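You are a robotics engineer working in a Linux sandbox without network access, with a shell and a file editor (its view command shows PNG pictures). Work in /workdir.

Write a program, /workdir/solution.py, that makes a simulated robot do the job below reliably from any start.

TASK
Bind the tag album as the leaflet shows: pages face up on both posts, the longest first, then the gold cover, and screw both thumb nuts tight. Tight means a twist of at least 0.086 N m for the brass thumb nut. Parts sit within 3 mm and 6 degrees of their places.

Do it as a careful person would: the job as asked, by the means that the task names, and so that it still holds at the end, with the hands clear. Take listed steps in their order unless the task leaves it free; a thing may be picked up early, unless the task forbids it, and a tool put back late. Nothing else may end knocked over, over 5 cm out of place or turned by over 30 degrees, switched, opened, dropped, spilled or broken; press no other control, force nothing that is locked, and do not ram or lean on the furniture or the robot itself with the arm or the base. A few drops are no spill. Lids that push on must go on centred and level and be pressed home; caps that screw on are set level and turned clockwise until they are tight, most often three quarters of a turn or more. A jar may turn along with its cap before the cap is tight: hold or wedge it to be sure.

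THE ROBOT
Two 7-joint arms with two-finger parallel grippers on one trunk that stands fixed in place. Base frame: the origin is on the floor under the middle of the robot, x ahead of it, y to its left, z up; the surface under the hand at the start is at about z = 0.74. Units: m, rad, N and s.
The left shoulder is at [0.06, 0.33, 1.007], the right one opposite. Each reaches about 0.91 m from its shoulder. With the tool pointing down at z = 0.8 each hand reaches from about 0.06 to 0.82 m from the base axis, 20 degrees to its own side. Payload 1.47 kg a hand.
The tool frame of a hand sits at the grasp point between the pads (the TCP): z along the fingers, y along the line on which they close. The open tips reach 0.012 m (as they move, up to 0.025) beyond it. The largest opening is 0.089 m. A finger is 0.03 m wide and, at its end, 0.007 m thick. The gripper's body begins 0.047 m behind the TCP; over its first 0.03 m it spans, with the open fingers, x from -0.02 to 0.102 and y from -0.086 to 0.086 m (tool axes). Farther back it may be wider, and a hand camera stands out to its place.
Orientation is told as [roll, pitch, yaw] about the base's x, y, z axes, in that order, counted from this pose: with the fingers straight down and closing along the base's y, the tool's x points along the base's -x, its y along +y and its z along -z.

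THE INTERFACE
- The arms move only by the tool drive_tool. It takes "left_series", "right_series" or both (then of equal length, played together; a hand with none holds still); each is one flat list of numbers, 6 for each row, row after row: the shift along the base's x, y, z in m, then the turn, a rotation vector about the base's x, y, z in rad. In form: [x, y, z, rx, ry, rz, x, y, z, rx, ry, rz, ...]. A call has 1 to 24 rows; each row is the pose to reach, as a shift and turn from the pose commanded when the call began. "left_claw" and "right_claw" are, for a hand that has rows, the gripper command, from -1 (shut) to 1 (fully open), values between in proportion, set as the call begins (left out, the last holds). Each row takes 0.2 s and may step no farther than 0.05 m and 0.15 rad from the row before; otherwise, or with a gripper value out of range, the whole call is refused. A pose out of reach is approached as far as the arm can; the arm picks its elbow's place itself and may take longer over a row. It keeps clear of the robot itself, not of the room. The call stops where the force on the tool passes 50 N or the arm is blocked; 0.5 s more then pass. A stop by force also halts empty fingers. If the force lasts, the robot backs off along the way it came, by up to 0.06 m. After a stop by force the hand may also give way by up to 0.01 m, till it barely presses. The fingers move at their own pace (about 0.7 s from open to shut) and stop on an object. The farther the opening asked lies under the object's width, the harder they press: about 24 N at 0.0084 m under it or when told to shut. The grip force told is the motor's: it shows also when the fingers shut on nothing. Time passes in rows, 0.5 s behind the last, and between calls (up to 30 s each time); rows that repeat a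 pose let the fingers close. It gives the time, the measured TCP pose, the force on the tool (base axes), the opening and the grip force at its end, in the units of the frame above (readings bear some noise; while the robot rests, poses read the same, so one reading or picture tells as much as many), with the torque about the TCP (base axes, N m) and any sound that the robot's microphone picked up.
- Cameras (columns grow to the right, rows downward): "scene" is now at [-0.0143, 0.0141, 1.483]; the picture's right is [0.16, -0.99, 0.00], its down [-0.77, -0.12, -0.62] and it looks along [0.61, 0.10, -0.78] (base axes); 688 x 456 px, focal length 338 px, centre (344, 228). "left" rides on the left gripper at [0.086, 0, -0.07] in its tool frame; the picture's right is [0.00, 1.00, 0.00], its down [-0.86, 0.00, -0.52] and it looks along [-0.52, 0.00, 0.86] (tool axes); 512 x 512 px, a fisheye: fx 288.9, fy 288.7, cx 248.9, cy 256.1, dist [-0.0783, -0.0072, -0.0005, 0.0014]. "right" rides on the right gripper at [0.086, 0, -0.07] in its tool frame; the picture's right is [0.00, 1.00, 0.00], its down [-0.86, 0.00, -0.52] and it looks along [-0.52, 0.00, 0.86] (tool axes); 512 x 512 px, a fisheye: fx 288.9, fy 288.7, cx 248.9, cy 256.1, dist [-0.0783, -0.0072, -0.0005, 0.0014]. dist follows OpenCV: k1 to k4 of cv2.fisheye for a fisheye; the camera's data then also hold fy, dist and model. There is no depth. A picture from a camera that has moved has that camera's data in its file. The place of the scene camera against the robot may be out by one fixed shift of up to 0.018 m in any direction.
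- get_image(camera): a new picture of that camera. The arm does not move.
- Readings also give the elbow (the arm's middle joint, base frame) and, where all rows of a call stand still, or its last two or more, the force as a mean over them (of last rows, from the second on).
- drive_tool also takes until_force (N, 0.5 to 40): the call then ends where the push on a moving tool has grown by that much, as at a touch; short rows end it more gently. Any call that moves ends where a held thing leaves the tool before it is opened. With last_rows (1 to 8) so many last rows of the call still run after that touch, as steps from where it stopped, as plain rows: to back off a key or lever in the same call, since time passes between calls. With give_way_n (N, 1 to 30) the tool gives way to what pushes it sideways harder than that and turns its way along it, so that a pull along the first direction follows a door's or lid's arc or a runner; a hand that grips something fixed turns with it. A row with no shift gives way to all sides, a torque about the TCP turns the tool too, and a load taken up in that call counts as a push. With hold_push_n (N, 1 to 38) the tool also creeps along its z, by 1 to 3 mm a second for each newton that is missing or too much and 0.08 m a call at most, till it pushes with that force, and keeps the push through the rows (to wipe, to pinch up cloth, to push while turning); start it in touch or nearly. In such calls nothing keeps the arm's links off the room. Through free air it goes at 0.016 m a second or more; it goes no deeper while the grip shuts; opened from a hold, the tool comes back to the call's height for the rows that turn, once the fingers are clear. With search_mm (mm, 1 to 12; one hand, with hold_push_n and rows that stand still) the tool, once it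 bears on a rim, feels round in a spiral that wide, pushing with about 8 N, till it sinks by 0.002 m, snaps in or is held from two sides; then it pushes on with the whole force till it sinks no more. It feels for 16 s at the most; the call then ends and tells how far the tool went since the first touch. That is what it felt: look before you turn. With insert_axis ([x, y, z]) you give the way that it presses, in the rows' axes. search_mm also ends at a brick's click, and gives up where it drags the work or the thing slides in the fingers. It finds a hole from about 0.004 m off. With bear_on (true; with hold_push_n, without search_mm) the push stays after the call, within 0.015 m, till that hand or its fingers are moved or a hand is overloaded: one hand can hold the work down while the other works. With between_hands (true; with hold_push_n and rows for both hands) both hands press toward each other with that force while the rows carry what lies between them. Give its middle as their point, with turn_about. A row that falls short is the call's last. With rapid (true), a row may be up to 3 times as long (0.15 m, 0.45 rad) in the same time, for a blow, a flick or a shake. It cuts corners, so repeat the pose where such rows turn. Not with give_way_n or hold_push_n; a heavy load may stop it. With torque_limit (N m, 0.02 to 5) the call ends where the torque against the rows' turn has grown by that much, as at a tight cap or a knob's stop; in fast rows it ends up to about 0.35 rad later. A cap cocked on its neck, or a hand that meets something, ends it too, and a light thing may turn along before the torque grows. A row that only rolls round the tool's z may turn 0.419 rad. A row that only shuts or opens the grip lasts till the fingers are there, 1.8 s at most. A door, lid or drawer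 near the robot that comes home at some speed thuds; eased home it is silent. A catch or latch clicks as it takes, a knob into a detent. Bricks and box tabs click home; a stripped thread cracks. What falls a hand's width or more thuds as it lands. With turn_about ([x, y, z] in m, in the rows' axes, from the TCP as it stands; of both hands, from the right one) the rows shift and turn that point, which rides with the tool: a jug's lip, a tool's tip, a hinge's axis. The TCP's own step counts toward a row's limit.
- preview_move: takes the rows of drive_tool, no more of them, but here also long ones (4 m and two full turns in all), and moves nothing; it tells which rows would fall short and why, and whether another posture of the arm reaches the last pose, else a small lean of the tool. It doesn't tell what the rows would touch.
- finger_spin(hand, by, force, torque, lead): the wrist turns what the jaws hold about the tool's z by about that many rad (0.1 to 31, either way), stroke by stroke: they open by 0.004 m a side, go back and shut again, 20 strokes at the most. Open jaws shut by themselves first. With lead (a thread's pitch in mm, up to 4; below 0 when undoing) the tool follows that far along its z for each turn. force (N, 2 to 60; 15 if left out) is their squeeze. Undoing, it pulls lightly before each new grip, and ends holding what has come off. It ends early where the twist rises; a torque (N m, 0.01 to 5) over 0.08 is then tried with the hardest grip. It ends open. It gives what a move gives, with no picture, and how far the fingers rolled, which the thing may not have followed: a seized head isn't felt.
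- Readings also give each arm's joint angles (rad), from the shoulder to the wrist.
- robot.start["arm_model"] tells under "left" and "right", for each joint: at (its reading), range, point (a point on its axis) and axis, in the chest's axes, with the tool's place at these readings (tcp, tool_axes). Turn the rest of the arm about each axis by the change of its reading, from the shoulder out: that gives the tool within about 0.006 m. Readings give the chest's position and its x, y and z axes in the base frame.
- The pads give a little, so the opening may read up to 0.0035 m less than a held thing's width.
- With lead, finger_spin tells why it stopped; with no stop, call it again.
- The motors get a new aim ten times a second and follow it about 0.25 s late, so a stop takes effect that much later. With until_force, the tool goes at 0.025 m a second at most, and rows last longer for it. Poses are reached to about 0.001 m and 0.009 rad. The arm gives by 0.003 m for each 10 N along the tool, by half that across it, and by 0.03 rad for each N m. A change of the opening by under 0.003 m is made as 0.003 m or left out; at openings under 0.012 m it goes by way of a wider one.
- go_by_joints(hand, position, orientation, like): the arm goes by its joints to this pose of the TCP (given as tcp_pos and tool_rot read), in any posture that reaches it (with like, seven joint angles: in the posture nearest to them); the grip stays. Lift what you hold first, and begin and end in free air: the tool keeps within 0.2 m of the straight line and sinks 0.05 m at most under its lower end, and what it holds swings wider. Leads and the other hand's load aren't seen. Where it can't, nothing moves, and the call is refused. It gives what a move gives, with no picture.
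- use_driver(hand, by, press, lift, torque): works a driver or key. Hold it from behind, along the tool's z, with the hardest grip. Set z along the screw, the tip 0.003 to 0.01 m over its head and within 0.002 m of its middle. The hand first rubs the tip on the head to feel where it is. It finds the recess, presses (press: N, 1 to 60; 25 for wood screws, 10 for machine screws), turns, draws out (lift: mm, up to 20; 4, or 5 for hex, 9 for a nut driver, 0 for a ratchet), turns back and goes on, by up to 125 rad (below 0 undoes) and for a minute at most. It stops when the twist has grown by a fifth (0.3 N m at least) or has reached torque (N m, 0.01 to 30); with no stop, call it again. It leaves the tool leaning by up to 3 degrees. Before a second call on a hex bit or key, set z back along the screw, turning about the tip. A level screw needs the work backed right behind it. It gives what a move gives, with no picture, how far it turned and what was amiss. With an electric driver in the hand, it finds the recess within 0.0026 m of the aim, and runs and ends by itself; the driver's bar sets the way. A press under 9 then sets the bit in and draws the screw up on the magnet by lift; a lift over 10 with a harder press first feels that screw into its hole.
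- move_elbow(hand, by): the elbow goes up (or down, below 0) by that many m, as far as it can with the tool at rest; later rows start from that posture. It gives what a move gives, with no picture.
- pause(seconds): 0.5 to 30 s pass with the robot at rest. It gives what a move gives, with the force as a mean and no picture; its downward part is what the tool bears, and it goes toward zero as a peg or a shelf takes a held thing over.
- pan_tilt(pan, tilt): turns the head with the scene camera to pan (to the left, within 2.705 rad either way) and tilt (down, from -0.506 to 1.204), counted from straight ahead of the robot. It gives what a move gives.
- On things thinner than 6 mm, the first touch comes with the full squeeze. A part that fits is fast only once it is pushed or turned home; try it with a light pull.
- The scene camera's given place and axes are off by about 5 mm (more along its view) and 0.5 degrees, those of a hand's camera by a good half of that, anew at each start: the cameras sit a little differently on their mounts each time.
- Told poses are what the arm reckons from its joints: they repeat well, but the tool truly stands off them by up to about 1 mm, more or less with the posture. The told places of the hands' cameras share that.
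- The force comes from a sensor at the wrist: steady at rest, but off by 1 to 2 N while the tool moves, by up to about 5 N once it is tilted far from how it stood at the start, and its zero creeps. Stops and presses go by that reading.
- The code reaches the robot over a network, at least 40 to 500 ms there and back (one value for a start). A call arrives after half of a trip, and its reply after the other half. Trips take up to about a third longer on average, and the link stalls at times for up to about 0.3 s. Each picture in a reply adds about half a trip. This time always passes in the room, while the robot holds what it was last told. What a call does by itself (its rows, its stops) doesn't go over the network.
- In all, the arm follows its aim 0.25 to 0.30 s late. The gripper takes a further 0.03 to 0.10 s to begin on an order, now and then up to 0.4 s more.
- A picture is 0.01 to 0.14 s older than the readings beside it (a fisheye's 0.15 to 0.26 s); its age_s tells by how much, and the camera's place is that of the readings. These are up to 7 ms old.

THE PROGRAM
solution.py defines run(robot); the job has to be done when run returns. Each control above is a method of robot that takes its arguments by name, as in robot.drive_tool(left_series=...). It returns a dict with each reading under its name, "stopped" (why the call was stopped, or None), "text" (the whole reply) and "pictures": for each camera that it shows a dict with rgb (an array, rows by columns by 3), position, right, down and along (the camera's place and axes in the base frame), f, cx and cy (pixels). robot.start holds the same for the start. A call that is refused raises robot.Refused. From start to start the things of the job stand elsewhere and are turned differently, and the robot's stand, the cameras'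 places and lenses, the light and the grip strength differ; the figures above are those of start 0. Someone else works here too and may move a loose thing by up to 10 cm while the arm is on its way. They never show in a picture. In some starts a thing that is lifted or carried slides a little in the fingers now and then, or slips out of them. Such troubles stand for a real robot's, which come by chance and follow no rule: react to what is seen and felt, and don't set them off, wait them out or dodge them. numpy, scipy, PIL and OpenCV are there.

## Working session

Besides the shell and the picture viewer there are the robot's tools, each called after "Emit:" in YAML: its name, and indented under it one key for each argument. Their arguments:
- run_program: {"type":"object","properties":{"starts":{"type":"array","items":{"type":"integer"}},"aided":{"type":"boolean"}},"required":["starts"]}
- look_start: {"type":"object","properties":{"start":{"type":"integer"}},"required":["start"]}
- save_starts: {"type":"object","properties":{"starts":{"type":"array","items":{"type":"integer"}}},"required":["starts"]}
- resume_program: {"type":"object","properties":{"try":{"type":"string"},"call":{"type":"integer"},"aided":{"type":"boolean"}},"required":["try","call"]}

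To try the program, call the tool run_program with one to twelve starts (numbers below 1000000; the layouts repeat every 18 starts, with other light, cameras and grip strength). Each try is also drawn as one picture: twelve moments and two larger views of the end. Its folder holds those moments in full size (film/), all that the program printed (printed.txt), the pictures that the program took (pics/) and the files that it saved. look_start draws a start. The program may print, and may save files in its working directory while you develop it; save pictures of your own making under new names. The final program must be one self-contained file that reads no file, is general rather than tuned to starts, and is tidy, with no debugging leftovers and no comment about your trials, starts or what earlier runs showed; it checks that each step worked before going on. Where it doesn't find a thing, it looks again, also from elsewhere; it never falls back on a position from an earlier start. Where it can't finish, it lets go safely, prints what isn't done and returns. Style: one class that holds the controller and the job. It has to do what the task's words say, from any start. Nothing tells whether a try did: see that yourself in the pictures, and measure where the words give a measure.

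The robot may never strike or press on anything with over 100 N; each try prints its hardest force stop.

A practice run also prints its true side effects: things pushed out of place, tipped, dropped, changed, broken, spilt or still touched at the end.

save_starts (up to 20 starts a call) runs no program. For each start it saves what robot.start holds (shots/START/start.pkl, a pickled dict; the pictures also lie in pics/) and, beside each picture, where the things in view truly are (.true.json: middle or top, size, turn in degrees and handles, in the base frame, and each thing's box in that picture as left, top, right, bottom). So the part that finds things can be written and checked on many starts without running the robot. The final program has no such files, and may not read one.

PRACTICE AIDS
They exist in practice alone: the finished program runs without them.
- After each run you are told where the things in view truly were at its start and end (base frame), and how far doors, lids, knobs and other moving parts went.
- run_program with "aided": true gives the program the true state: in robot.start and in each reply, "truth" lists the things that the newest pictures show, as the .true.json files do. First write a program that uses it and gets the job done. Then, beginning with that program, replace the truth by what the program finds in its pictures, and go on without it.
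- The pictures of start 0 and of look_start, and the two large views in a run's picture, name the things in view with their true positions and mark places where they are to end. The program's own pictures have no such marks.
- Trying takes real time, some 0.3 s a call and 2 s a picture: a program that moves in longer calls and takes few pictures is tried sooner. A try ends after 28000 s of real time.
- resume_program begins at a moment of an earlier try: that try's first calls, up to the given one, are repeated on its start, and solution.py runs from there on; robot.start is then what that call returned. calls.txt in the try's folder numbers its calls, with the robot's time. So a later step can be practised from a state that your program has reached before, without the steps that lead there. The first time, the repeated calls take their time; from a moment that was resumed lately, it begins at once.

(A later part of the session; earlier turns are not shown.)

```bash
cd /workdir && sed -n 1,520p solution.py
```

```text
"""Binds the tag album: six leaves onto the two posts, then both thumb nuts."""
from contextlib import suppress
from functools import partial
from itertools import product
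from types import SimpleNamespace as Record

import cv2
import numpy as np
from numpy.linalg import inv, norm
from scipy import ndimage
from scipy.optimize import least_squares
from scipy.spatial.transform import Rotation

HANDS = ("left", "right")
OTHER = {"left": "right", "right": "left"}
SIDE = {"left": 1.0, "right": -1.0}
SHOULDER = {hand: np.array([0.06, 0.33 * SIDE[hand], 1.007]) for hand in HANDS}
WRIST_BACK, WRIST_OFFSET, ARM_STRETCH, SPIN_LIMIT, FAR = 0.247, 0.076, 0.638, 2.85, 0.68
FINGER_HALF_WIDTH, GIVE = 0.015, 0.0003
# Fingers that shut in one go ride up over a thing that they barely overlap.
CLOSING_STEPS = np.array([0.0048, 0.0015, -0.0018, -0.005])
DOWN = np.diag([-1.0, 1.0, -1.0, 1.0])
CAMERA_MOUNT = np.array([[0, -0.856, -0.517, 0.086], [1, 0, 0, 0], [0, -0.517, 0.856, -0.07], [0, 0, 0, 1]])
YAWS = np.array(sorted(np.arange(-15, 16) * 0.2, key=lambda turn: abs(turn - 0.05))) - np.pi / 2
TRAVEL_HEIGHT, PARKING_HEIGHT, SURVEY_HEIGHT = 0.065, 0.17, 0.2
SURVEYS = [[("right", 0.55, -0.2), ("left", 0.55, 0.02), ("left", 0.55, 0.2)],
           [("left", 0.38, 0.25), ("left", 0.66, 0.25), ("left", 0.66, 0.08), ("left", 0.38, 0.05),
            ("right", 0.38, -0.15), ("right", 0.66, -0.12), ("right", 0.66, -0.36), ("right", 0.4, -0.36)]]
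ATTEMPTS = 12

# The leaves in binding order. Tint is the mean (log red/green, log blue/green) against the table.
# A leaf's frame lies on its face midway between the holes, with x toward its pointed end.
LEAVES = [
    Record(name="album back", length=0.152, tint=(0.35, -0.47), spread=0.13),
    Record(name="red page", length=0.141, tint=(0.70, 0.00), spread=0.17),
    Record(name="green page", length=0.130, tint=(-0.37, -0.26), spread=0.20),
    Record(name="white page", length=0.119, tint=(0.30, -0.02), spread=0.12),
    Record(name="blue page", length=0.108, tint=(-0.18, 0.31), spread=0.18),
    Record(name="pink page", length=0.097, tint=(0.45, 0.10), spread=0.10),
    Record(name="gold cover", length=0.086, tint=(0.29, -0.76), spread=0.18),
]
WIDTH, THICK, CHAMFER, MARGIN = 0.056, 0.00245, 0.011, 0.013
POST_SIDE, POST_TOP, REST_FLOOR, REST_TOP = 0.017, 0.023, 0.006, 0.016

# A nut's frame lies in the middle of its underside.
NUT_RADIUS, NUT_HEIGHT, NUT_LEAD = 0.009, 0.014, 0.001
NUT_PROFILE = ((0.0083, 0.0), (0.0083, 0.012))
STANDING = np.eye(4)
LYING = np.array([[0, 0, 1, -0.006], [0, 1, 0, 0], [-1, 0, 0, NUT_RADIUS], [0, 0, 0, 1]])
NUT_TORQUE, NUT_TURN = 0.105, 34.0
# Tipping a nut over: at this spin of the wrist, the left tool can lean far with the elbow high.
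TIP_LEAN, TIP_SPIN, OFF_CENTRE = 1.1, 1.4, 0.0065
# The hand's angles against the album. The second nut's short strokes keep the fingers off the first.
STROKE_START, STROKE_END = {1: 0.0, -1: -1.0}, -2.15
NUT = Record(name="thumb nut")


def frame(position=(0, 0, 0), turn=(0, 0, 0)):
    matrix = np.eye(4)
    matrix[:3, :3] = Rotation.from_rotvec(turn).as_matrix()
    matrix[:3, 3] = position
    return matrix


def carry(matrix, points):
    return np.asarray(points) @ matrix[:3, :3].T + matrix[:3, 3]


def turn_of(matrix):
    return Rotation.from_matrix(matrix[:3, :3]).as_rotvec()


def yaw_of(matrix):
    return np.arctan2(matrix[1, 0] - matrix[0, 1], matrix[0, 0] + matrix[1, 1])


def wrap(angle):
    return (angle + np.pi) % (2 * np.pi) - np.pi


def raised(matrix, by):
    return frame((0, 0, by)) @ matrix


def level(matrix, yaw=None):
    return frame(matrix[:3, 3], (0, 0, yaw_of(matrix) if yaw is None else yaw))


def apart(first, second):
    return norm(first[:2, 3] - second[:2, 3])


def require(condition, trouble):
    if not condition:
        raise RuntimeError(trouble)


class AlbumBinder:
    def __init__(self, robot):
        self.robot = robot
        self.state = robot.start
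        self.aim = {hand: self.tool(hand) for hand in HANDS}
        self.mount = {hand: CAMERA_MOUNT for hand in HANDS}
        self.table = {hand: 0.74 for hand in HANDS}
        self.balance = {}
        self.places = {}
        self.views = []
        self.in_vain = []
        self.top = LEAVES[0]
        self.load = None
        self.fumbles = 0

    # ---------------------------------------------------------------- arms

    def tool(self, hand):
        turn = Rotation.from_euler("xyz", self.state[hand + "_tool_rot"]).as_rotvec()
        return frame(self.state[hand + "_tcp_pos"], turn) @ DOWN

    def force(self, hand):
        return np.array(self.state[hand + "_contact_force"])

    @staticmethod
    def tip_depth(opening):
        """How far the finger tips stand beyond the TCP at this opening."""
        return np.interp(opening, (0, 0.018, 0.036, 0.056, 0.071, 0.089),
                         (0.0243, 0.0247, 0.024, 0.0215, 0.0182, 0.012))

    def grip_at(self, opening, depth, lean=0.0):
        """The tool aimed at the origin and leaning toward x, its lowest corner this deep under the origin."""
        beyond = (depth - FINGER_HALF_WIDTH * abs(np.sin(lean))) / np.cos(lean)
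        return frame(turn=(0, lean, 0)) @ DOWN @ frame((0, 0, beyond - self.tip_depth(opening)))

    def on_corner(self, opening, lean):
        """The tool leaning toward x with the lower corners of its fingers on the y axis."""
        return frame(turn=(0, lean, 0)) @ DOWN @ frame((FINGER_HALF_WIDTH, 0, -self.tip_depth(opening)))

    @staticmethod
    def neutral_yaw(hand, pose):
        """The tool's yaw at this place when the wrist is in the middle of its range."""
        x, y = pose[:2, 3] - SHOULDER[hand][:2]
        return np.arctan2(y, x) - np.pi

    def spin(self, hand, pose):
        return wrap(yaw_of(pose @ DOWN) - self.neutral_yaw(hand, pose))

    def reaches(self, hand, pose):
        wrist = carry(pose, (0, 0, -WRIST_BACK)) - SHOULDER[hand]
        along = wrist @ pose[:3, 2]
        stretch = np.hypot(along, norm(wrist - along * pose[:3, 2]) - WRIST_OFFSET)
        return 0.17 < stretch < ARM_STRETCH and abs(self.spin(hand, pose)) < SPIN_LIMIT

    @staticmethod
    def nearest_first(pose):
        return sorted(HANDS, key=lambda hand: norm(pose[:3, 3] - SHOULDER[hand]))

    def drive(self, hand, poses, opening=None, **options):
        """Runs the tool through these poses and tracks the pose commanded; gives why it stopped, if it did."""
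        aim = self.aim[hand]

        def row(pose):
            return np.r_[pose[:3, 3] - aim[:3, 3], turn_of(pose @ inv(aim))]

        options[hand + "_series"] = np.ravel([row(pose) for pose in poses]).tolist()
        if opening is not None:
            options[hand + "_claw"] = float(np.clip(opening / 0.0444 - 1, -1, 1))
        self.state = self.robot.drive_tool(**options)
        stopped, way = self.state["stopped"], row(poses[-1])
        if stopped:
            weighted = way * np.repeat((1, 0.001), 3)
            way *= row(self.tool(hand)) @ weighted / max(way @ weighted, 1e-12)
            self.aim[OTHER[hand]] = self.tool(OTHER[hand])
        self.aim[hand] = frame(aim[:3, 3] + way[:3], way[3:]) @ frame(turn=turn_of(aim))
        if stopped:
            self.correct_aim(hand)
        return stopped

    def correct_aim(self, hand):
        """Draws the pose held to be commanded toward the measured one, all the way if they are far apart."""
        gap = inv(self.aim[hand]) @ self.tool(hand)
        share = 0.25 if norm(gap[:3, 3]) < 0.0025 and norm(turn_of(gap)) < 0.03 else 1.0
        self.aim[hand] = self.aim[hand] @ frame(share * gap[:3, 3], share * turn_of(gap))

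    def path(self, hand, first, last, step):
        """Poses along the straight line, turning the way that keeps the wrist in its range."""
        start, end = (self.neutral_yaw(hand, pose) + self.spin(hand, pose) for pose in (first, last))
        swing, shift = np.array([0, 0, end - start]), last[:3, 3] - first[:3, 3]
        tip = turn_of(last @ inv(frame(turn=swing) @ first))
        count = int(max(norm(shift) / step, (norm(swing) + norm(tip)) / 0.14)) + 1
        for share in np.arange(1, count + 1) / count:
            pose = frame(turn=share * tip) @ frame(turn=share * swing) @ first
            yield frame(first[:3, 3] + share * shift, turn_of(pose))

    def move(self, hand, *targets, step=0.035, opening=None, **options):
        """Goes through the targets in straight lines; with until_force it tells whether the tool touched."""
        stops = [self.aim[hand], *targets]
        poses = [pose for pair in zip(stops, targets) for pose in self.path(hand, *pair, step)]
        for first in range(0, len(poses), 22):
            stopped = self.drive(hand, poses[first:first + 22], opening, **options)
            require(not stopped or "until_force" in options, f"the {hand} arm was stopped: {stopped}")
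            if stopped:
                return True
        self.correct_aim(hand)
        return False

    def lower(self, hand, target, step=0.0015):
        return self.move(hand, target, step=step, until_force=4.0)

    def overhead_of(self, hand, pose, height=TRAVEL_HEIGHT):
        return raised(pose, max(0.0, self.table[hand] + height - pose[2, 3]))

    def way_out(self, hand, pose):
        """Up from this pose and then, if it lies far out by the leaflets, back to where the hand can turn freely."""
        over, outward = self.overhead_of(hand, pose), (pose[:3, 3] - SHOULDER[hand]) * (1, 1, 0)
        back = (FAR - norm(outward)) * (outward / norm(outward) + pose[:3, 2] * (1, 1, 0))
        return [over, frame(back) @ over] if norm(outward) > FAR else [over]

    def travel(self, hand, target, opening=None, alone=True):
        """Goes to the target over everything on the table, with the other hand out of the way."""
        if alone:
            self.park(OTHER[hand])
        leaving, coming = self.way_out(hand, self.aim[hand]), self.way_out(hand, target)[::-1]
        if apart(self.aim[hand], target) < 0.03 and norm(turn_of(inv(self.aim[hand]) @ target)) < 0.2:
            leaving, coming = leaving[:1], coming[-1:]
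        self.move(hand, *leaving, *coming, target, opening=opening)

    def parking(self, hand):
        return frame((0.4, 0.42 * SIDE[hand] - 0.03, self.table[hand] + PARKING_HEIGHT), (0, 0, -np.pi / 2)) @ DOWN

    def park(self, hand):
        if apart(self.aim[hand], self.parking(hand)) > 0.01:
            self.travel(hand, self.parking(hand), alone=False)

    def take_posture(self, hand):
        """Parks the arm with its elbow up and its wrist free to turn."""
        self.move(hand, self.overhead_of(hand, self.aim[hand], PARKING_HEIGHT))
        self.state = self.robot.go_by_joints(
            hand=hand, position=self.parking(hand)[:3, 3].tolist(), orientation=[0, 0, -np.pi / 2],
            like=[0, 0, 0, 2.3, 0, 0.8, SIDE[hand] * np.pi / 2])
        self.aim[hand] = self.tool(hand)

    def unwind(self):
        """Gives an arm its usual posture back if it has wound itself out of it."""
        for hand in HANDS:
            joints = self.state[hand + "_joint angles"]
            if np.abs(joints[0:5:2]).max() > 1.8 or joints[5] < 0:
                with suppress(self.robot.Refused):
                    self.take_posture(hand)

    def set_fingers(self, hand, opening):
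        self.drive(hand, [self.aim[hand]] * 2, opening)

    def grasp(self, hand, widths, openings):
        """Shuts the fingers in these steps on a thing of one of these widths, and notes where it can be put back."""
        self.load = Record(hand=hand, width=widths[0], home=self.aim[hand], tries=0)
        for opening in openings:
            self.set_fingers(hand, opening)
            self.load.width = min(widths, key=lambda width: abs(width - self.state[hand + "_width"]))
            if opening < self.load.width and self.holding():
                return
        raise RuntimeError("the grasp missed")

    def holding(self):
        width, squeeze = (self.state[self.load.hand + name] for name in ("_width", "_grasp_force"))
        return abs(width - self.load.width) < 0.0028 and squeeze > 8

    def release(self):
        hand = self.load.hand
        self.set_fingers(hand, max(self.load.width, self.state[hand + "_width"]) + 0.008)
        self.load = None
        self.move(hand, self.overhead_of(hand, self.aim[hand]), step=0.015)

    def put_down(self):
        """Sets whatever is in the hand down at its home, if it has one that can be reached, and lets go."""
        self.load.tries += 1
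        if self.holding() and self.load.home is not None and self.load.tries <= 3:
            self.travel(self.load.hand, raised(self.load.home, 0.018))
            self.lower(self.load.hand, self.load.home)
        self.release()

    # ---------------------------------------------------------------- cameras

    def look(self, hand):
        """A hand camera's picture, balanced on the table's colour, with the gripper masked out."""
        self.state = self.robot.pause(seconds=0.5)
        lens = self.robot.get_image(camera=hand)["pictures"][hand]
        rgb = lens["rgb"].astype(np.float32)
        rows, columns = np.indices(rgb.shape[:2])
        clear = (np.hypot(columns - lens["cx"], rows - lens["cy"]) < 272) & (rows < 410)
        view = Record(hand=hand, lens=lens, rgb=rgb, tool=self.tool(hand), clear=clear.astype(np.float32))
        opening = self.state[hand + "_width"]
        for side in (-1, 1):
            for thickness, reach in ((0.009, self.tip_depth(opening) + 0.001), (0.016, 0.003), (0.05, -0.018)):
                box = [(x, side * (opening / 2 + y), z) for x in (-0.017, 0.017)
                       for y in (-0.0005, thickness) for z in (-0.045, reach)]
                self.hide(view, carry(view.tool, box))
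        if hand not in self.balance:
            ground = self.overhead(view, self.table[hand])
            tints = self.tone(ground.rgb[ground.clear & (ground.rgb.min(axis=2) > 50)])[:, :2]
            cast = np.array([-0.06, 0.01])
            for window in (0.2, 0.1, 0.05):
                cast = np.median(tints[norm(tints - cast, axis=1) < window], axis=0)
            self.balance[hand] = np.exp([-cast[0], 0, -cast[1]]).astype(np.float32)
        view.rgb = cv2.GaussianBlur(rgb, (0, 0), 0.6) * self.balance[hand]
        return view

    def eye(self, view):
        return view.tool @ self.mount[view.hand]

    def project(self, view, points):
        x, y, z = np.moveaxis(carry(inv(self.eye(view)), points), -1, 0)
        lens, radius = view.lens, np.hypot(x, y) + 1e-12
        angle = np.arctan2(radius, z)
        scale = angle * np.polyval([*lens["dist"][::-1], 1], np.minimum(angle, 1.4) ** 2) / radius
        return np.stack([lens["cx"] + lens["f"] * scale * x, lens["cy"] + lens["fy"] * scale * y], axis=-1)

    def hide(self, view, corners):
        """Masks out the convex body with these corners."""
        points = np.linspace(corners[:, None], corners[None, :], 5).reshape(-1, 3)
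        hull = cv2.convexHull(np.round(self.project(view, points)).astype(np.int32))
        cv2.fillConvexPoly(view.clear, hull, 0)

    def sample(self, view, points):
        """The colours at these points of the room, and which of them are in clear view."""
        shape = points.shape[:-1]
        pixels = self.project(view, points).astype(np.float32).reshape(shape[0], -1, 2)
        rgb = cv2.remap(view.rgb, pixels, None, cv2.INTER_LINEAR)
        clear = cv2.remap(view.clear, pixels, None, cv2.INTER_LINEAR)
        return rgb.reshape(*shape, 3), clear.reshape(shape) > 0.99

    @staticmethod
    def tone(rgb):
        """Tint and (down-weighted) brightness, both logarithmic."""
        red, green, blue = np.moveaxis(np.log(rgb + 8), -1, 0)
        return np.stack([red - green, blue - green, (red + green + blue) / 6], axis=-1)

    @staticmethod
    def contrast(difference):
        """The strength of a colour step, with little weight on light and shade."""
        return np.sqrt(norm(difference - 0.85 * difference.mean(axis=-1, keepdims=True), axis=-1))

    def overhead(self, view, height, cell=0.003):
        """The picture redrawn as a map of the level plane at this height."""
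        eye = self.eye(view)
        above = eye[2, 3] - height
        count = int((1.3 * above + 0.03) / cell)
        steps = np.arange(-2 * count, 2 * count) * cell / 2
        x, y = np.meshgrid(*(eye[:2, 3] + 0.9 * above * eye[:2, 2])[:, None] + steps)
        points = np.dstack([x, y, np.full_like(x, height)])
        rgb, clear = self.sample(view, points)
        points, rgb, clear = (cv2.resize(layer, None, fx=0.5, fy=0.5, interpolation=cv2.INTER_AREA)
                              for layer in (points, rgb, clear.astype(np.float32)))
        return Record(points=points, rgb=rgb, clear=clear > 0.99, cell=cell)

    # ---------------------------------------------------------------- outlines

    @staticmethod
    def corners(leaf):
        end, half = leaf.length - MARGIN, WIDTH / 2
        return np.array([(-MARGIN, -half, 0), (end - CHAMFER, -half, 0), (end, CHAMFER - half, 0),
                         (end, half - CHAMFER, 0), (end - CHAMFER, half, 0), (-MARGIN, half, 0)])

    @staticmethod
    def inset(leaf, points):
        """How far these points of the leaf's frame lie inside its outline."""
        side = WIDTH / 2 - np.abs(points[..., 1])
        end = leaf.length - MARGIN - points[..., 0]
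        return np.minimum.reduce([side, end, points[..., 0] + MARGIN, (side + end - CHAMFER) / np.sqrt(2)])

    @staticmethod
    def from_posts(points):
        """How far these points of a leaf's frame lie from the middle of the nearer hole."""
        return np.hypot(points[..., 0], np.abs(points[..., 1]) - POST_SIDE)

    def leaf_shape(self, leaf):
        """The outline in short pieces with their outward directions, and points of the face."""
        corners, rim, outward = self.corners(leaf), [], []
        for first, last in zip(corners, np.roll(corners, -1, axis=0)):
            along = (last - first) / norm(last - first)
            count = max(1, round(norm(last - first) / 0.012))
            rim.append(np.linspace(first + 0.002 * along, last - 0.002 * along, 10 * count))
            outward.append(np.tile((along[1], -along[0], 0), (10 * count, 1)))
        face = np.mgrid[-MARGIN:leaf.length:0.0013, -WIDTH:WIDTH:0.0013, 0:1].reshape(3, -1).T
        return Record(rim=np.vstack(rim).reshape(-1, 10, 3), outward=np.vstack(outward).reshape(-1, 10, 3),
                      face=face, depth=np.minimum(self.inset(leaf, face), self.from_posts(face) - 0.003))

    def find_edges(self, view, pose, shape, reach):
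        """Where each piece of the outline truly lies, looking this far to either side of it."""
        rim, outward = carry(pose, shape.rim), shape.outward @ pose[:3, :3].T
        step = 0.4 * norm(rim - self.eye(view)[:3, 3], axis=2).mean() / view.lens["f"]
        count = int(reach / step) + 8
        offsets = np.arange(-count, count + 1) * step
        rgb, clear = self.sample(view, rim[:, :, None] + offsets[:, None] * outward[:, :, None])
        face = carry(pose, shape.face[shape.depth > reach + 0.0005])
        face_rgb, face_clear = self.sample(view, face)
        face, face_tone = face[face_clear], self.tone(face_rgb[face_clear])
        seen = np.flatnonzero(clear[:, :, count - 7:count + 8].all(axis=(1, 2)) & (len(face) > 20))
        pieces, found = [], []
        for piece in seen:
            palette = face_tone[np.argsort(norm(face - rim[piece].mean(axis=0), axis=1))[:90]]
            gaps = ((self.tone(rgb[piece])[:, :, None] - palette) ** 2).sum(axis=3)
            known = np.exp(-np.partition(gaps, 1, axis=2)[:, :, 1] / 0.12 ** 2).mean(axis=0)
            usual = np.sort(np.exp(-gaps / 0.2 ** 2).mean(axis=2), axis=0)[-4:].mean(axis=0)
            belongs = (known + usual / max(usual.max(), 0.15)) / 2
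            drop = ndimage.correlate1d(belongs, np.r_[np.ones(7), 0, -np.ones(7)] / 7, mode="nearest", origin=1)
            slope = self.contrast(ndimage.gaussian_filter1d(rgb[piece], 1.0, axis=1, order=1)).mean(axis=0)
            at = 5 + np.argmax((drop * slope)[5:-5])
            if drop[at] < 0.2:
                continue
            at += np.argmax(slope[at - 3:at + 4]) - 3
            before, peak, after = slope[at - 1:at + 2]
            shift = np.clip((after - before) / max(2 * (2 * peak - before - after), 1e-6), -0.5, 0.5)
            pieces.append(piece)
            found.append(rim[piece] + (offsets[at] + shift * step) * outward[piece])
        pixels = self.project(view, np.reshape(found, (-1, *rim.shape[1:])))
        across = (pixels[:, -1] - pixels[:, 0])[:, ::-1] * (1, -1)
        return Record(view=view, rim=shape.rim[pieces], pixels=pixels, seen=len(seen),
                      across=across / norm(across, axis=1, keepdims=True))

    def misfit(self, edges, pose):
        """The distance in pixels of each found piece from the outline at this pose."""
        gaps = self.project(edges.view, carry(pose, edges.rim)) - edges.pixels
        return (gaps.mean(axis=1) * edges.across).sum(axis=1)

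    def fit_leaf(self, view, leaf, guess, reach=0.005, rise=0.006, tilt=0.05):
        """The leaf's pose near this guess; rise and tilt tell how unsure its height and lean are."""
        shape, change = self.leaf_shape(leaf), np.zeros(6)
        middle = frame((leaf.length / 2 - MARGIN, 0, 0))
        slack = np.array([0.01, 0.01, rise, tilt, tilt, 0.2])

        def moved(by):
            return guess @ middle @ frame(*(by * slack).reshape(2, 3)) @ inv(middle)

        for span, scale in ((reach, 2.0), (0.6 * reach, 1.0), (0.0015, 0.5)):
            edges = self.find_edges(view, moved(change), shape, span)
            if len(edges.rim) < 6:
                return None
            change = least_squares(lambda by: np.r_[self.soften(self.misfit(edges, moved(by)) / scale), by],
                                   change, max_nfev=25).x
        pose = moved(change)
        rgb, clear = self.sample(view, carry(pose, shape.face[shape.depth > 0.002]))
        good = np.abs(self.misfit(edges, pose)) < 1.0
        if clear.sum() < 50 or norm(self.tone(rgb[clear].mean(axis=0))[:2] - leaf.tint) > 1.2 * leaf.spread:
            return None
        return Record(pose=pose, edges=edges, support=good.sum(), quality=good.sum() / edges.seen,
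                      spine=(good & (edges.rim[:, :, 0].max(axis=1) < 0.001 - MARGIN)).sum())

    @staticmethod
    def soften(errors):
        return np.sign(errors) * np.sqrt(np.log1p(errors ** 2))

    def spot_leaf(self, view, leaf):
        """The fits of all that looks like this leaf in the picture."""
        guesses = []
        for height in (THICK, REST_TOP + THICK):
            ground = self.overhead(view, self.table[view.hand] + height)
            tint = self.tone(cv2.GaussianBlur(ground.rgb, (0, 0), 1.1))[..., :2]
            likeness = np.exp(-0.5 * (norm(tint - leaf.tint, axis=2) / leaf.spread) ** 2)
            likeness = np.where(ground.clear, likeness, 0.35).astype(np.float32)
            patch = np.mgrid[-30:31, -30:31, 0:1][[1, 0, 2], :, :, 0].transpose(1, 2, 0) * ground.cell
            to_holes = frame((MARGIN - leaf.length / 2, 0, 0))
            yaws, scores = np.arange(0, np.pi, np.pi / 36), []
            for yaw in yaws:
                inset = self.inset(leaf, carry(inv(frame(turn=(0, 0, yaw)) @ to_holes), patch))
                inside, around = inset > 0, (inset <= 0) & (inset > -0.009)
                scores.append(cv2.filter2D(likeness, -1, inside / inside.sum() - 0.8 * around / around.sum()))
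            best = np.max(scores, axis=0)
            for row, column in np.argwhere((best == ndimage.maximum_filter(best, 15)) & (best > 0.3)):
                yaw = yaws[np.argmax([score[row, column] for score in scores])]
                guesses += [(best[row, column], frame(ground.points[row, column], (0, 0, yaw + flip)) @ to_holes)
                            for flip in (0, np.pi)]
        fits = []
        for _, guess in sorted(guesses, key=lambda entry: -entry[0])[:8]:
            fit = self.fit_leaf(view, leaf, guess, 0.007, 0.01, 0.1)
            fit = fit and self.fit_leaf(view, leaf, fit.pose, 0.004)
            if fit and fit.quality > 0.7 and fit.support >= 12 and self.lies_low(view.hand, leaf, fit.pose):
                fit.score = fit.quality ** 2 * fit.support * (1 - norm(fit.pose[:2, 2]))
                fits.append(fit)
        return fits

    def track_leaf(self, view, leaf, guess, rise, tilt):
        """The leaf's pose if it lies near this guess with its square end in view."""
        for reach in (0.004, 0.009):
            fit = self.fit_leaf(view, leaf, guess, reach, rise, tilt)
            if fit and fit.quality > 0.75 and fit.spine >= 4:
                return fit.pose
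        raise RuntimeError(f"the {leaf.name} is not where it was expected")

    def lies_low(self, hand, leaf, pose):
        heights = carry(pose, self.corners(leaf))[:, 2] - self.table[hand]
        return -0.015 < heights.min() < 0.035 and pose[2, 2] > 0.85

    def fit_mount(self, hand, leaf, views):
        """Corrects the camera's place on the hand from several views of one leaf; gives the leaf's pose."""
        sightings = (self.spot_leaf(view, leaf) for view in views)
        fits = [max(found, key=lambda fit: fit.score) for found in sightings if found]
        require(len(fits) >= len(views) - 1, f"the {leaf.name} was lost from view")
        pose = fits[0].pose
        nominal = self.mount[hand]

        def errors(change):
            self.mount[hand] = nominal @ frame(change[:3] * 0.003, change[3:6] * 0.004)
            place = pose @ frame(change[6:9] * 0.01, change[9:12] * 0.05)
            wobble = change[12:].reshape(-1, 3) * 0.0002
            gaps = [self.misfit(fit.edges, frame(shift) @ place) for fit, shift in zip(fits, wobble)]
            return np.r_[np.arcsinh(np.concatenate(gaps) / 0.4), change]

        result = least_squares(errors, np.zeros(12 + 3 * len(fits)))
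        if np.percentile(np.abs(errors(result.x)), 85) > 2:
            self.mount[hand] = nominal
            raise RuntimeError(f"the views of the {leaf.name} do not agree")
        return pose @ frame(result.x[6:9] * 0.01, result.x[9:12] * 0.05)

    # ---------------------------------------------------------------- round parts

    @staticmethod
    def brassiness(rgb, backdrop=0.0):
        """About 1 on brass, lit or shaded, and 0 on the table, the patterned pages and a backdrop this brassy."""
        yellow, blue = rgb[..., :2].min(axis=-1), rgb[..., 2]
        return np.clip(((yellow - blue) / (0.7 * yellow + 5) - backdrop) / (1 - 0.95 * backdrop), 0, 1)
```

```bash
cd /workdir && sed -n 520,1010p solution.py
```

```text
    def fit_round(self, view, pose, profile, span, posture=STANDING):
        """Shifts a brass part, given as (radius, height) rings, in the pose's plane onto its outline."""
        angles = np.linspace(0, 2 * np.pi, 48, endpoint=False)
        ring = np.column_stack([np.cos(angles), np.sin(angles)])
        body = carry(posture, [(*(radius * point), height) for point in ring for radius, height in profile])
        around, _ = self.sample(view, carry(pose, [(*(0.018 * point), NUT_HEIGHT / 2) for point in ring]))
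        brass = self.brassiness(view.rgb, np.percentile(self.brassiness(around), 70))
        for reach in (span, span / 6):
            outline = body[np.argmax(self.project(view, carry(pose, body)) @ ring.T, axis=0)]
            shifts = np.mgrid[-1:1:17j, -1:1:17j, 0:1].reshape(3, -1).T * reach
            pixels = self.project(view, carry(pose, outline + shifts[:, None]))
            steps = sum(cv2.remap(brass, (pixels - gap * ring).astype(np.float32), None, cv2.INTER_LINEAR)
                        * np.sign(gap) / 2 for gap in (-3, -1.2, 1.2, 3))
            best = np.argmax(steps.mean(axis=1))
            pose = pose @ frame(shifts[best])
        return Record(pose=pose, quality=np.mean(steps[best] > 0.2), score=steps[best].mean())

    def fit_nut(self, view, guess, posture=STANDING):
        return self.fit_round(view, guess, NUT_PROFILE, 0.008, posture)

    def hollowness(self, view, nut):
        """How far the light dips from the rim of a nut's top inward: little on its dome, much at its hole."""
        angles, radii = np.linspace(0, 2 * np.pi, 16, endpoint=False), np.linspace(0.0063, 0, 22)
        spokes = [[(r * np.cos(angle), r * np.sin(angle), NUT_HEIGHT) for r in radii] for angle in angles]
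        light = self.sample(view, carry(nut, spokes))[0][..., 1] + 3
        return 1 - np.median((light / np.maximum.accumulate(light, axis=1)).min(axis=1))

    def examine_nut(self, view, guess):
        """The fit of a loose nut, with how it rests; the axis of a lying one runs along its pose's x."""
        fit = self.fit_nut(view, level(guess, 0))
        fit.rests = "hole up" if self.hollowness(view, fit.pose) > 0.27 else "upright"
        # Standing in the trough of a page rest, it looks about as large as when it lies.
        in_trough = self.fit_nut(view, raised(fit.pose, REST_FLOOR))
        for yaw in np.arange(0, np.pi, 0.1) if fit.score > 0.22 else ():
            lying = self.fit_nut(view, level(fit.pose, yaw), LYING)
            if lying.score > fit.score:
                fit = Record(**vars(lying), rests="lying" if lying.score > in_trough.score + 0.02 else fit.rests)
        return fit

    def brass_blobs(self, view, height, backdrop):
        """The places on the level plane at this height where something like a nut stands out."""
        ground = self.overhead(view, height + NUT_HEIGHT / 2)
        brass = self.brassiness(ground.rgb, backdrop) * ground.clear
        blob = cv2.GaussianBlur(brass, (0, 0), 1.5) - cv2.GaussianBlur(brass, (0, 0), 5)
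        peaks = (blob == ndimage.maximum_filter(blob, 7)) & (blob > 0.15)
        return [frame(point - (0, 0, NUT_HEIGHT / 2)) for point in ground.points[peaks]]

    def behind(self, view, nut):
        """What lies behind this nut, as the camera sees it: a post, the cover or the table."""
        cover = self.album(view.hand, self.stack_height())
        eye, foot = carry(inv(cover), [self.eye(view)[:3, 3] - (0, 0, NUT_HEIGHT / 2), nut[:3, 3]])
        spot = foot + (eye - foot) * foot[2] / (foot[2] - eye[2])
        return "post" if self.from_posts(spot) < 0.019 else "cover" if self.inset(self.top, spot) > 0 else "table"

    def spot_nuts(self, view):
        """The fits of all loose nuts, beside the cover or on it; places that were searched in vain count less."""
        if self.top.name not in self.places:
            return []
        guesses = {"table": self.brass_blobs(view, self.table[view.hand], 0)}
        cover = self.album(view.hand, self.stack_height())
        rgb, clear = self.sample(view, carry(cover, self.leaf_shape(self.top).face))
        if clear.mean() > 0.85:
            guesses["cover"] = self.brass_blobs(view, cover[2, 3], np.percentile(self.brassiness(rgb[clear]), 80))
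        fits = []
        for ground, quality, score in (("table", 0.85, 0.54), ("cover", 0.45, 0.32)):
            for guess in guesses.get(ground, ()):
                fit = self.behind(view, guess) == ground and self.examine_nut(view, guess)
                if fit and fit.quality > quality and fit.score > score and self.behind(view, fit.pose) == ground:
                    fit.score -= sum(apart(fit.pose, place) < 0.01 for place in self.in_vain)
                    fits.append(fit)
        return fits
    # ---------------------------------------------------------------- finding things

    def note(self, thing, views, guess=None):
        """Remembers where these pictures show the thing best; tells whether they show it."""
        fits = [fit for view in views
                for fit in (self.spot_nuts(view) if thing is NUT else self.spot_leaf(view, thing))]
        expected = [fit for fit in fits if guess is not None and apart(fit.pose, guess) < 0.02 and thing is NUT]
        if fits:
            self.places[thing.name] = max(expected or fits, key=lambda fit: fit.score).pose
        return bool(fits)

    def search(self, *things):
        """Looks over the table, from more places if need be, for those things whose place is unknown."""
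        missing = [thing for thing in things if thing.name not in self.places]
        for spots in SURVEYS:
            if missing:
                self.views = [self.look_down(*spot) for spot in spots]
                missing = [thing for thing in missing if not self.note(thing, self.views)]
        require(not missing, "not found: " + ", ".join(thing.name for thing in missing))

    def look_down(self, hand, x, y):
        self.travel(hand, frame((x, y, self.table[hand] + SURVEY_HEIGHT), (0, 0, -np.pi / 2)) @ DOWN)
        return self.look(hand)

    def close_in(self, thing, planner):
        """Follows the thing until it is seen from its planned hover; gives the plan for taking it there."""
        for _ in range(5):
            self.unwind()
            self.search(self.top, thing)
            plan = planner()
            guess = self.places.pop(thing.name)
            self.travel(plan.hand, plan.hover, plan.opening)
            view = self.look(plan.hand)
            if not self.note(thing, [view], guess) or apart(self.places[thing.name], guess) > 0.015:
                self.in_vain.append(guess)
            elif self.fumbles >= 2:
                self.fumbles = 0
                self.drag_free(view, carry(self.places[thing.name], plan.middle))
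            else:
                return planner(view)
        raise RuntimeError(f"the {thing.name} was not seen from close by")

    def bare(self, rgb):
        """Which of these colours are those of the bare table."""
        return (norm(self.tone(rgb)[..., :2], axis=-1) < 0.12) & (rgb[..., 1] > 35)

    def crowding(self, view, thing, plan):
        """What share of the ground under the open fingers is not bare table."""
        feet = [(x * FINGER_HALF_WIDTH, side * (plan.opening / 2 + y), self.tip_depth(plan.opening))
                for x, y, side in product((-1, 0, 1), (0.002, 0.008, 0.014), (-1, 1))]
        rgb, clear = self.sample(view, carry(self.places[thing.name] @ plan.grip, feet))
        return np.mean(clear & ~self.bare(rgb))

    def drag_free(self, view, point):
        """Draws a thing away from its neighbours, with the shut fingers resting on this point of it."""
        hand, ground = view.hand, self.overhead(view, self.table[view.hand])
        around = (ground.points - point)[ground.clear & ~self.bare(ground.rgb)] * (1, 1, 0)
        away = -around[norm(around, axis=1) < 0.05].sum(axis=0)
        tool = frame(point, (0, 0, yaw_of(view.tool @ DOWN))) @ self.grip_at(0, 0.005)
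        self.travel(hand, raised(tool, 0.025), 0)
        if self.lower(hand, tool):
            shifts = np.linspace(0, 0.022 * away / max(norm(away), 1e-9), 10)
            self.drive(hand, [frame(shift) @ self.aim[hand] for shift in shifts], hold_push_n=3)
            self.aim[hand] = self.tool(hand)

    def calibrate(self, hand, attempt):
        """Measures the place of the hand's camera and the table's height on a page nearby."""
        self.search(*LEAVES)
        leaf = sorted(LEAVES[1:], key=lambda page: norm(self.places[page.name][:3, 3] - SHOULDER[hand]))[attempt % 2]
        pose, views = level(self.places.pop(leaf.name)), []
        middle = pose @ frame((leaf.length / 2 - MARGIN, 0, 0))
        for yaw, roll, lean in ((0, 0, 0), (-1.3, -0.35, 0), (-2.6, 0, 0), (-1.3, 0, 0.4), (0, 0, -0.35), (0, 0, 0.4)):
            aimed = middle @ frame(turn=(roll, lean, 0)) @ frame(turn=(0, 0, yaw)) @ DOWN
            self.travel(hand, aimed @ frame((-0.05, 0, -0.08)))
            views.append(self.look(hand))
        pose = self.places[leaf.name] = self.fit_mount(hand, leaf, views)
        underside = carry(pose, (leaf.length / 2 - MARGIN, 0, -THICK))[2]
        self.table[hand] = min(underside, underside - REST_TOP, key=lambda top: abs(top - self.table[hand]))

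    # ---------------------------------------------------------------- pages

    def album(self, hand, height):
        """The level frame between the posts at this height over the table."""
        pose = level(self.places[self.top.name])
        return raised(pose, self.table[hand] + height - pose[2, 3])

    def stack_height(self):
        return THICK * (LEAVES.index(self.top) + 1)

    def lookout(self, hand, grip):
        """The tool's pose with the carried leaf short of the posts and, if upright, the camera over them."""
        short = 0.03 if abs(grip[0, 2]) > 0.05 else max(0.03, CAMERA_MOUNT[0, 3] - grip[0, 3])
        return self.album(hand, POST_TOP + THICK + 0.008) @ frame((short, 0, 0)) @ grip

    def find_posts(self, view):
        """The level frame between the posts' tips."""
        guess = self.album(view.hand, self.stack_height())
        del self.places[self.top.name]
        try:
            face = level(self.track_leaf(view, self.top, guess, 0.002, 0.004))
        except RuntimeError:
            require(self.note(self.top, [view]), "the album is not where it was")
            guess = self.album(view.hand, self.stack_height())
            face = level(self.track_leaf(view, self.top, guess, 0.002, 0.004))
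        self.places[self.top.name] = face
        free = POST_TOP - self.stack_height()
        if self.top in (LEAVES[0], LEAVES[-1]):
            return raised(face, free)
        # A page has play on the posts, but brass stands out against it.
        profile = ((0.0026, 0.002), (0.0026, free - 0.002), (0.0017, free))
        first, second = (self.fit_round(view, face @ frame((0, side * POST_SIDE, 0)), profile, 0.0012).pose[:3, 3]
                         for side in (-1, 1))
        x, y, _ = second - first
        return raised(frame((first + second) / 2, (0, 0, np.arctan2(-x, y))), free)

    def plan_leaf(self, leaf, view=None):
        """A hand and its grip (the tool in the leaf's frame) that serve for both taking and threading."""
        pose, middle = self.places[leaf.name], np.array([leaf.length / 2 - MARGIN, 0, 0])
        for hand in [view.hand] if view else self.nearest_first(pose @ frame(middle)):
            on_rest = (abs(carry(pose, middle)[2] - self.table[hand] - REST_TOP - THICK) < 0.004
                       and norm(pose[:2, 2]) < 0.1 and apart(pose, self.places[self.top.name]) > 0.07)
            depth, shifts = (0.004, [0]) if on_rest else (0.0008, [0, -0.012, 0.012, -0.024])
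            plans = []
            for lean, shift in product((0, -0.1, 0.1, -0.2, 0.2, -0.3, 0.3), shifts):
                grip = frame(middle + (shift, 0, 0)) @ self.grip_at(WIDTH, THICK + depth, lean)
                hover = raised(level(pose @ frame(middle)) @ frame(-middle) @ grip, 0.045)
                tools = hover, self.lookout(hand, grip), self.album(hand, POST_TOP) @ grip
                if all(self.reaches(hand, tool) for tool in tools):
                    plans.append(Record(hand=hand, grip=grip, hover=hover, middle=middle, lean=lean,
                                        width=WIDTH, opening=WIDTH + 0.009))
            if plans:
                return min(plans, key=lambda plan: (abs(plan.lean), view and self.crowding(view, leaf, plan)))
        del self.places[leaf.name]
        raise RuntimeError(f"no hand reaches both the {leaf.name} and the album")

    def take(self, thing, plan):
        """Grasps the thing as planned; a nut also from as high as the rails of a page rest."""
        pose = self.places.pop(thing.name) @ frame(plan.middle)
        target = (level(pose) if norm(pose[:2, 2]) < 0.035 else pose) @ inv(frame(plan.middle)) @ plan.grip
        self.fumbles += 1
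        self.travel(plan.hand, raised(target, 0.018))
        self.lower(plan.hand, target, 0.003)
        short = self.tool(plan.hand)[2, 3] - target[2, 3]
        require(short < (0.0145 if thing is NUT else 0.004), f"the fingers did not get down to the {thing.name}")
        openings = [0] if thing is NUT and short < 0.004 else plan.width + CLOSING_STEPS
        self.grasp(plan.hand, (2 * NUT_RADIUS, NUT_HEIGHT) if thing is NUT else (WIDTH,), openings)
        self.fumbles = 0

    def held_leaf(self, hand, leaf, grip):
        """A picture with the held leaf masked out, and the leaf's pose in it."""
        require(self.holding(), f"the {leaf.name} slipped out")
        view = self.look(hand)
        pose = self.track_leaf(view, leaf, view.tool @ inv(grip), 0.004, 0.08)
        self.hide(view, carry(pose, np.vstack([self.corners(leaf) - (0.001, 0, z) for z in (0, THICK)])))
        return view, pose

    def thread(self, hand, leaf, grip):
        """Lowers the held leaf until the posts are in its holes; gives the frame between their tips."""
        self.travel(hand, self.lookout(hand, grip))
        for _ in range(5):
            view, pose = self.held_leaf(hand, leaf, grip)
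            grip, tips = inv(pose) @ view.tool, self.find_posts(view)
            finger_ends = [(x, 0, self.tip_depth(WIDTH)) for x in (-FINGER_HALF_WIDTH, FINGER_HALF_WIDTH)]
            depth = max(THICK, -carry(grip, finger_ends)[:, 2].min())
            above = raised(tips, THICK + 0.004) @ grip
            self.move(hand, raised(above, 0.003), above, step=0.015)
            self.lower(hand, raised(tips, self.stack_height() - POST_TOP + depth + 0.0003) @ grip)
            view, pose = self.held_leaf(hand, leaf, grip)
            if pose[2, 3] - THICK < tips[2, 3] - 0.0015 and apart(pose, tips) < 0.003:
                return tips
            grip = inv(pose) @ view.tool
            self.move(hand, raised(tips, THICK + 0.008) @ grip, self.lookout(hand, grip), step=0.008)
        raise RuntimeError(f"the {leaf.name} did not go onto the posts")

    def is_bound(self, hand, leaf):
        """Whether the leaf, as last seen by this hand, lies flat and square on the stack."""
        gap = inv(self.album(hand, self.stack_height() + THICK)) @ self.places[leaf.name]
        turn = turn_of(gap)
        return norm(gap[:2, 3]) < 0.005 and abs(gap[2, 3]) < 0.0025 and norm(turn[:2]) < 0.04 and abs(turn[2]) < 0.1

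    def bind(self, leaf, _attempt):
        plan = self.close_in(leaf, partial(self.plan_leaf, leaf))
        if not self.is_bound(plan.hand, leaf):
            self.take(leaf, plan)
            tips = self.thread(plan.hand, leaf, plan.grip)
            self.release()
            seat = raised(tips, self.stack_height() + THICK - POST_TOP)
            self.places[leaf.name] = self.track_leaf(self.look(plan.hand), leaf, seat, 0.004, 0.05)
            require(self.is_bound(plan.hand, leaf), f"the {leaf.name} does not lie flat on the stack")
        self.top = leaf

    # ---------------------------------------------------------------- thumb nuts

    def nut_grip(self, lean=0.0, offset=0.0):
        """The tool in the nut's frame; the more it leans, the nearer its fingers' lower corners are to the axis."""
        point = frame((offset * (1 - abs(lean)) - 0.018 * lean, 0, NUT_HEIGHT / 2))
        return point @ self.grip_at(2 * NUT_RADIUS, 0.0055 if lean else 0.004, lean)

    def hover_over(self, hand, nut):
        """A pose within reach that has the hand's camera nearly straight over the nut, or None."""
        stances = [level(nut, yaw) @ frame((0, 0, 0.148)) for yaw in YAWS]
        stances += [level(nut, self.neutral_yaw(hand, nut)) @ frame((short, 0, 0.154), (0, 0.3, 0))
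                    for short in (0, 0.03, 0.06, 0.09)]
        tools = (stance @ DOWN @ frame((-0.06, 0, 0.07)) for stance in stances)
        return next((tool for tool in tools if self.reaches(hand, tool)), None)

    def nut_plans(self, hand, nut, rests, lean):
        """The ways to take the nut, the most useful first: to screw it on, to tip it, or just to shift it."""
        def spin(turn):
            return self.spin(hand, nut @ frame(turn=(0, 0, turn)) @ DOWN)

        turns, offsets, best_use = YAWS, (0, -OFF_CENTRE, OFF_CENTRE), "screw"
        if rests != "upright":
            # Always tipped the same way round, it stands upright after three times at the most.
            turns = sorted((0, np.pi) if rests == "lying" else YAWS, key=lambda turn: abs(spin(turn - TIP_SPIN)))
            offsets, best_use = offsets[1:], "tip"
        if lean > 0:
            # So far out a nut is beside the leaflets, and the hand comes from its own side.
            turns = sorted(turns, key=lambda turn: abs(spin(turn) + 0.5 * SIDE[hand]))
        for width, across in [(2 * NUT_RADIUS, 0)] + [(NUT_HEIGHT, np.pi / 2)] * (rests == "lying"):
            for offset, turn in product(offsets, turns):
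                grip = frame(turn=(0, 0, turn + across)) @ self.nut_grip(lean, offset)
                use = "shift" if hand == "right" or lean or across or offset != offsets[0] else best_use
                if all(self.reaches(hand, raised(nut @ grip, height)) for height in (0, 0.05)):
                    yield Record(hand=hand, grip=grip, use=use, width=width, opening=width + 0.012)

    def awkwardness(self, view, plan):
        """Ranks grips on a nut by their crowding; fingers that both stay high hold a lying one only by its ends."""
        crowding = self.crowding(view, NUT, plan)
        return (0, crowding) if crowding <= 0.5 else (1, plan.width)

    def plan_nut(self, view=None):
        """A hand and its grip on the nut: upright with the left hand if it can be, fingers on bare table."""
        seen = self.examine_nut(view, self.places[NUT.name]) if view else None
        nut = self.places[NUT.name] = seen.pose if view else level(self.places[NUT.name], 0)
        for lean in (0, -0.15, -0.3, -0.4, 1.0):
            for hand in [view.hand] if view else self.nearest_first(nut) if lean else HANDS:
                plans = list(self.nut_plans(hand, nut, seen.rests if view else "upright", lean))
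                hover = self.hover_over(hand, nut)
                if plans and hover is not None:
                    plan = min(plans, key=partial(self.awkwardness, view)) if view else plans[0]
                    return Record(**vars(plan), hover=hover, middle=(0, 0, NUT_HEIGHT))
        self.in_vain.append(self.places.pop(NUT.name))
        raise RuntimeError("no hand reaches the thumb nut")

    def handy_spot(self, plan):
        """A free place near the album where the left hand can take the nut, and the tool's pose to leave it there."""
        points, clearance = [], 0.06 if plan.use == "tip" else 0.04
        for view in self.views:
            ground = self.overhead(view, self.table[plan.hand])
            room = ndimage.distance_transform_edt(np.pad(ground.clear & self.bare(ground.rgb), 1))[1:-1, 1:-1]
            points += list(ground.points[::3, ::3][room[::3, ::3] * ground.cell > clearance])
        album = self.album(plan.hand, 0)[:3, 3]
        for spot in map(frame, sorted(points, key=lambda point: norm(point - album) + 0.5 * point[0])):
            homes = [level(spot, yaw - yaw_of(plan.grip @ DOWN)) @ plan.grip for yaw in YAWS]
            if plan.use == "tip":
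                homes = [level(spot, self.neutral_yaw("left", spot) + TIP_SPIN) @ frame((0, 0, 0.001))
                         @ self.on_corner(plan.width, TIP_LEAN)]
            homes = [home for home in homes if self.reaches(plan.hand, raised(home, 0.05))]
            if homes and self.reaches("left", level(spot, YAWS[0]) @ frame((0.06, 0, 0.08)) @ DOWN):
                return spot, min(homes, key=lambda home: norm(turn_of(inv(home) @ self.aim[plan.hand])))
        raise RuntimeError("there is no free place for the thumb nut")

    def fetch_nut(self):
        """Gets a nut upright into the left hand, shifting it or tipping it by quarter turns first if need be."""
        for _ in range(8):
            plan = self.close_in(NUT, self.plan_nut)
            nut = self.places[NUT.name]
            self.take(NUT, plan)
            tool = self.tool(plan.hand)
            if self.load.width != plan.width or (tool @ inv(plan.grip))[2, 3] > self.table[plan.hand] + 0.004:
                plan.use = "shift"
            if plan.use == "screw" and self.hollowness(self.look(plan.hand), nut) > 0.45:
                plan.use = "tip"
            if plan.use == "screw":
                grip = inv(level(nut, yaw_of(tool @ DOWN))) @ tool
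                return frame((grip[0, 3], 0, grip[2, 3])) @ DOWN
            spot, self.load.home = self.handy_spot(plan)
            self.put_down()
            self.places[NUT.name] = spot
        raise RuntimeError("the thumb nut did not come to stand within reach")

    def set_nut(self, side, grip):
        """Sets the held nut on a post's tip; gives the grip as last seen."""
        self.travel("left", self.album("left", POST_TOP + 0.02) @ frame((0.035, -0.05, 0)) @ grip)
        view = self.look("left")
        require(self.holding(), "the thumb nut slipped out")
        guess = view.tool @ inv(grip)
        nut = max((self.fit_nut(view, raised(guess, -slide)) for slide in np.arange(0, 0.009, 0.001)),
                  key=lambda fit: fit.score - 20 * apart(fit.pose, guess))
        grip = inv(nut.pose) @ view.tool
        tip = self.find_posts(view) @ frame((0, side * POST_SIDE, 0))
        self.move("left", raised(tip, 0.02) @ grip, raised(tip, 0.003) @ grip, step=0.015)
        self.lower("left", raised(tip, -0.005) @ grip, 0.0006)
        return grip

    def is_caught(self):
        """Whether a post keeps the held nut from following a light push to and fro."""
        rest, pushes = self.aim["left"], []
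        for shift in (-0.0015, 0.0015, 0):
            self.drive("left", [rest @ frame((shift, 0, 0))] * 4)
            pushes.append(rest[:3, 0] @ self.force("left"))
        return pushes[0] - pushes[1] > 1.5

    def hold_album(self):
        """Presses the album's pointed end to the table with the right hand; gives the force reading to keep."""
        opening = 0.018
        point = self.album("right", 2 * THICK) @ frame((LEAVES[1].length - MARGIN - 0.006, 0, 0))
        tool = point @ self.on_corner(opening, 0.6)
        self.travel("right", raised(tool, 0.012), opening, alone=False)
        press = self.force("right") + (0, 0, 11)
        require(self.lower("right", raised(tool, -0.006)), "the right hand did not meet the album")
        self.keep_pressing(press)
        return press

    def keep_pressing(self, press):
        """Trims the right hand until it presses straight down, so that the album does not creep."""
        for _ in range(8):
            excess = self.force("right") - press
            if norm(excess) > 1.5:
                self.drive("right", [frame(GIVE * excess) @ self.aim["right"]] * 2)

    def swing(self, nut, grip, angle, lead=0.0, **options):
        """Turns the left hand about the nut's axis; gives the angle that it made."""
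        angles = np.linspace(0.12 * np.sign(angle), angle, int(abs(angle) / 0.35) + 2)
        poses = [nut @ frame((0, 0, lead * turn / (2 * np.pi)), (0, 0, turn)) @ grip for turn in angles]
        self.drive("left", poses, **options)
        return angle / 2 + wrap(yaw_of(self.tool("left") @ inv(grip)) - yaw_of(nut) - angle / 2)

    def regrip(self, nut):
        """Takes the nut anew at the start of a stroke, centred by how the strain fell when the fingers opened."""
        strain = self.force("left")
        self.set_fingers("left", 2 * NUT_RADIUS + 0.006)
        nut.axis[:2, 3] += GIVE * (strain - self.force("left"))[:2]
        to_go = NUT_LEAD * max(0.0, NUT_TURN - nut.turned) / (2 * np.pi)
        nut.axis[2, 3] = self.table["left"] + self.stack_height() + to_go
        nut.grip = self.nut_grip()
        nut.angle += self.swing(nut.axis @ frame(turn=(0, 0, nut.angle)), nut.grip, nut.stroke_start - nut.angle)
        nut.idle_twist = self.state["left_wrist_torque"][2]
        self.set_fingers("left", 0)
        require(self.holding(), "the thumb nut fell off its post")

    def run_down(self, nut, press):
        """Turns the nut by strokes until it resists near the end of its thread."""
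        for _ in range(40):
            self.keep_pressing(press)
            turn = self.swing(nut.axis @ frame(turn=(0, 0, nut.angle)), nut.grip, STROKE_END - nut.angle, NUT_LEAD,
                              torque_limit=NUT_TORQUE)
            nut.angle, nut.turned = nut.angle + turn, nut.turned - turn
            resists = "torque" in (self.state["stopped"] or "")
            self.regrip(nut)
            if nut.turned > (0.75 if resists else 1.15) * NUT_TURN:
                break

    def tighten(self, nut, press):
        """Turns on in small steps until the fingers slip on the nut; gives the greatest twist measured."""
        self.keep_pressing(press)
        twists = []
        for _ in range(9):
            nut.angle -= 0.1
            self.drive("left", [nut.axis @ frame(turn=(0, 0, nut.angle)) @ nut.grip])
            twists.append(self.state["left_wrist_torque"][2] - nut.idle_twist)
        return max(twists)

    def fasten(self, side, _attempt):
        grip = self.set_nut(side, self.fetch_nut())
        press = self.hold_album()
        require(self.is_caught() or self.is_caught(), "the thumb nut missed its post")
        self.load.home = None
        nut = Record(axis=level(self.tool("left") @ inv(grip)), grip=grip, stroke_start=STROKE_START[side],
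                     angle=0.0, turned=0.0, idle_twist=0.0)
        for _ in range(4):
            self.run_down(nut, press)
            twist = self.tighten(nut, press)
            if twist > NUT_TORQUE and nut.turned > 0.75 * NUT_TURN:
                print(f"A thumb nut is tight, at {twist:.2f} N m.")
                return
        print("Not done: a thumb nut is on its post, but was not felt to be tight.")

    # ---------------------------------------------------------------- the job

    def get_ready(self, attempt):
        for hand in HANDS if attempt % 2 else reversed(HANDS):
            self.take_posture(hand)

    def stand_clear(self, attempt):
        for hand in reversed(HANDS) if attempt % 2 else HANDS:
            self.park(hand)

    def persist(self, step):
        """Tries a step, with empty hands, until it works; tells whether it did."""
        for attempt in range(ATTEMPTS):
            try:
                if self.load:
                    self.put_down()
                step(attempt)
                return True
            except (RuntimeError, ValueError, LookupError, cv2.error, self.robot.Refused) as trouble:
                print(f"Setback: {trouble}.")
        return False

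    def run(self):
        steps = [("getting ready", self.get_ready)]
        steps += [(f"measuring the {hand} camera", partial(self.calibrate, hand)) for hand in HANDS]
        steps += [(f"binding the {leaf.name}", partial(self.bind, leaf)) for leaf in LEAVES[1:]]
        steps += [(f"screwing on the {name} thumb nut", partial(self.fasten, side))
                  for name, side in (("first", 1), ("second", -1))]
        while steps and self.persist(steps[0][1]):
            steps.pop(0)
        if steps:
            print("Not done: " + ", ".join(name for name, _ in steps) + ".")
        if not self.persist(self.stand_clear):
            print("Not done: taking the hands clear.")


def run(robot):
    AlbumBinder(robot).run()
```

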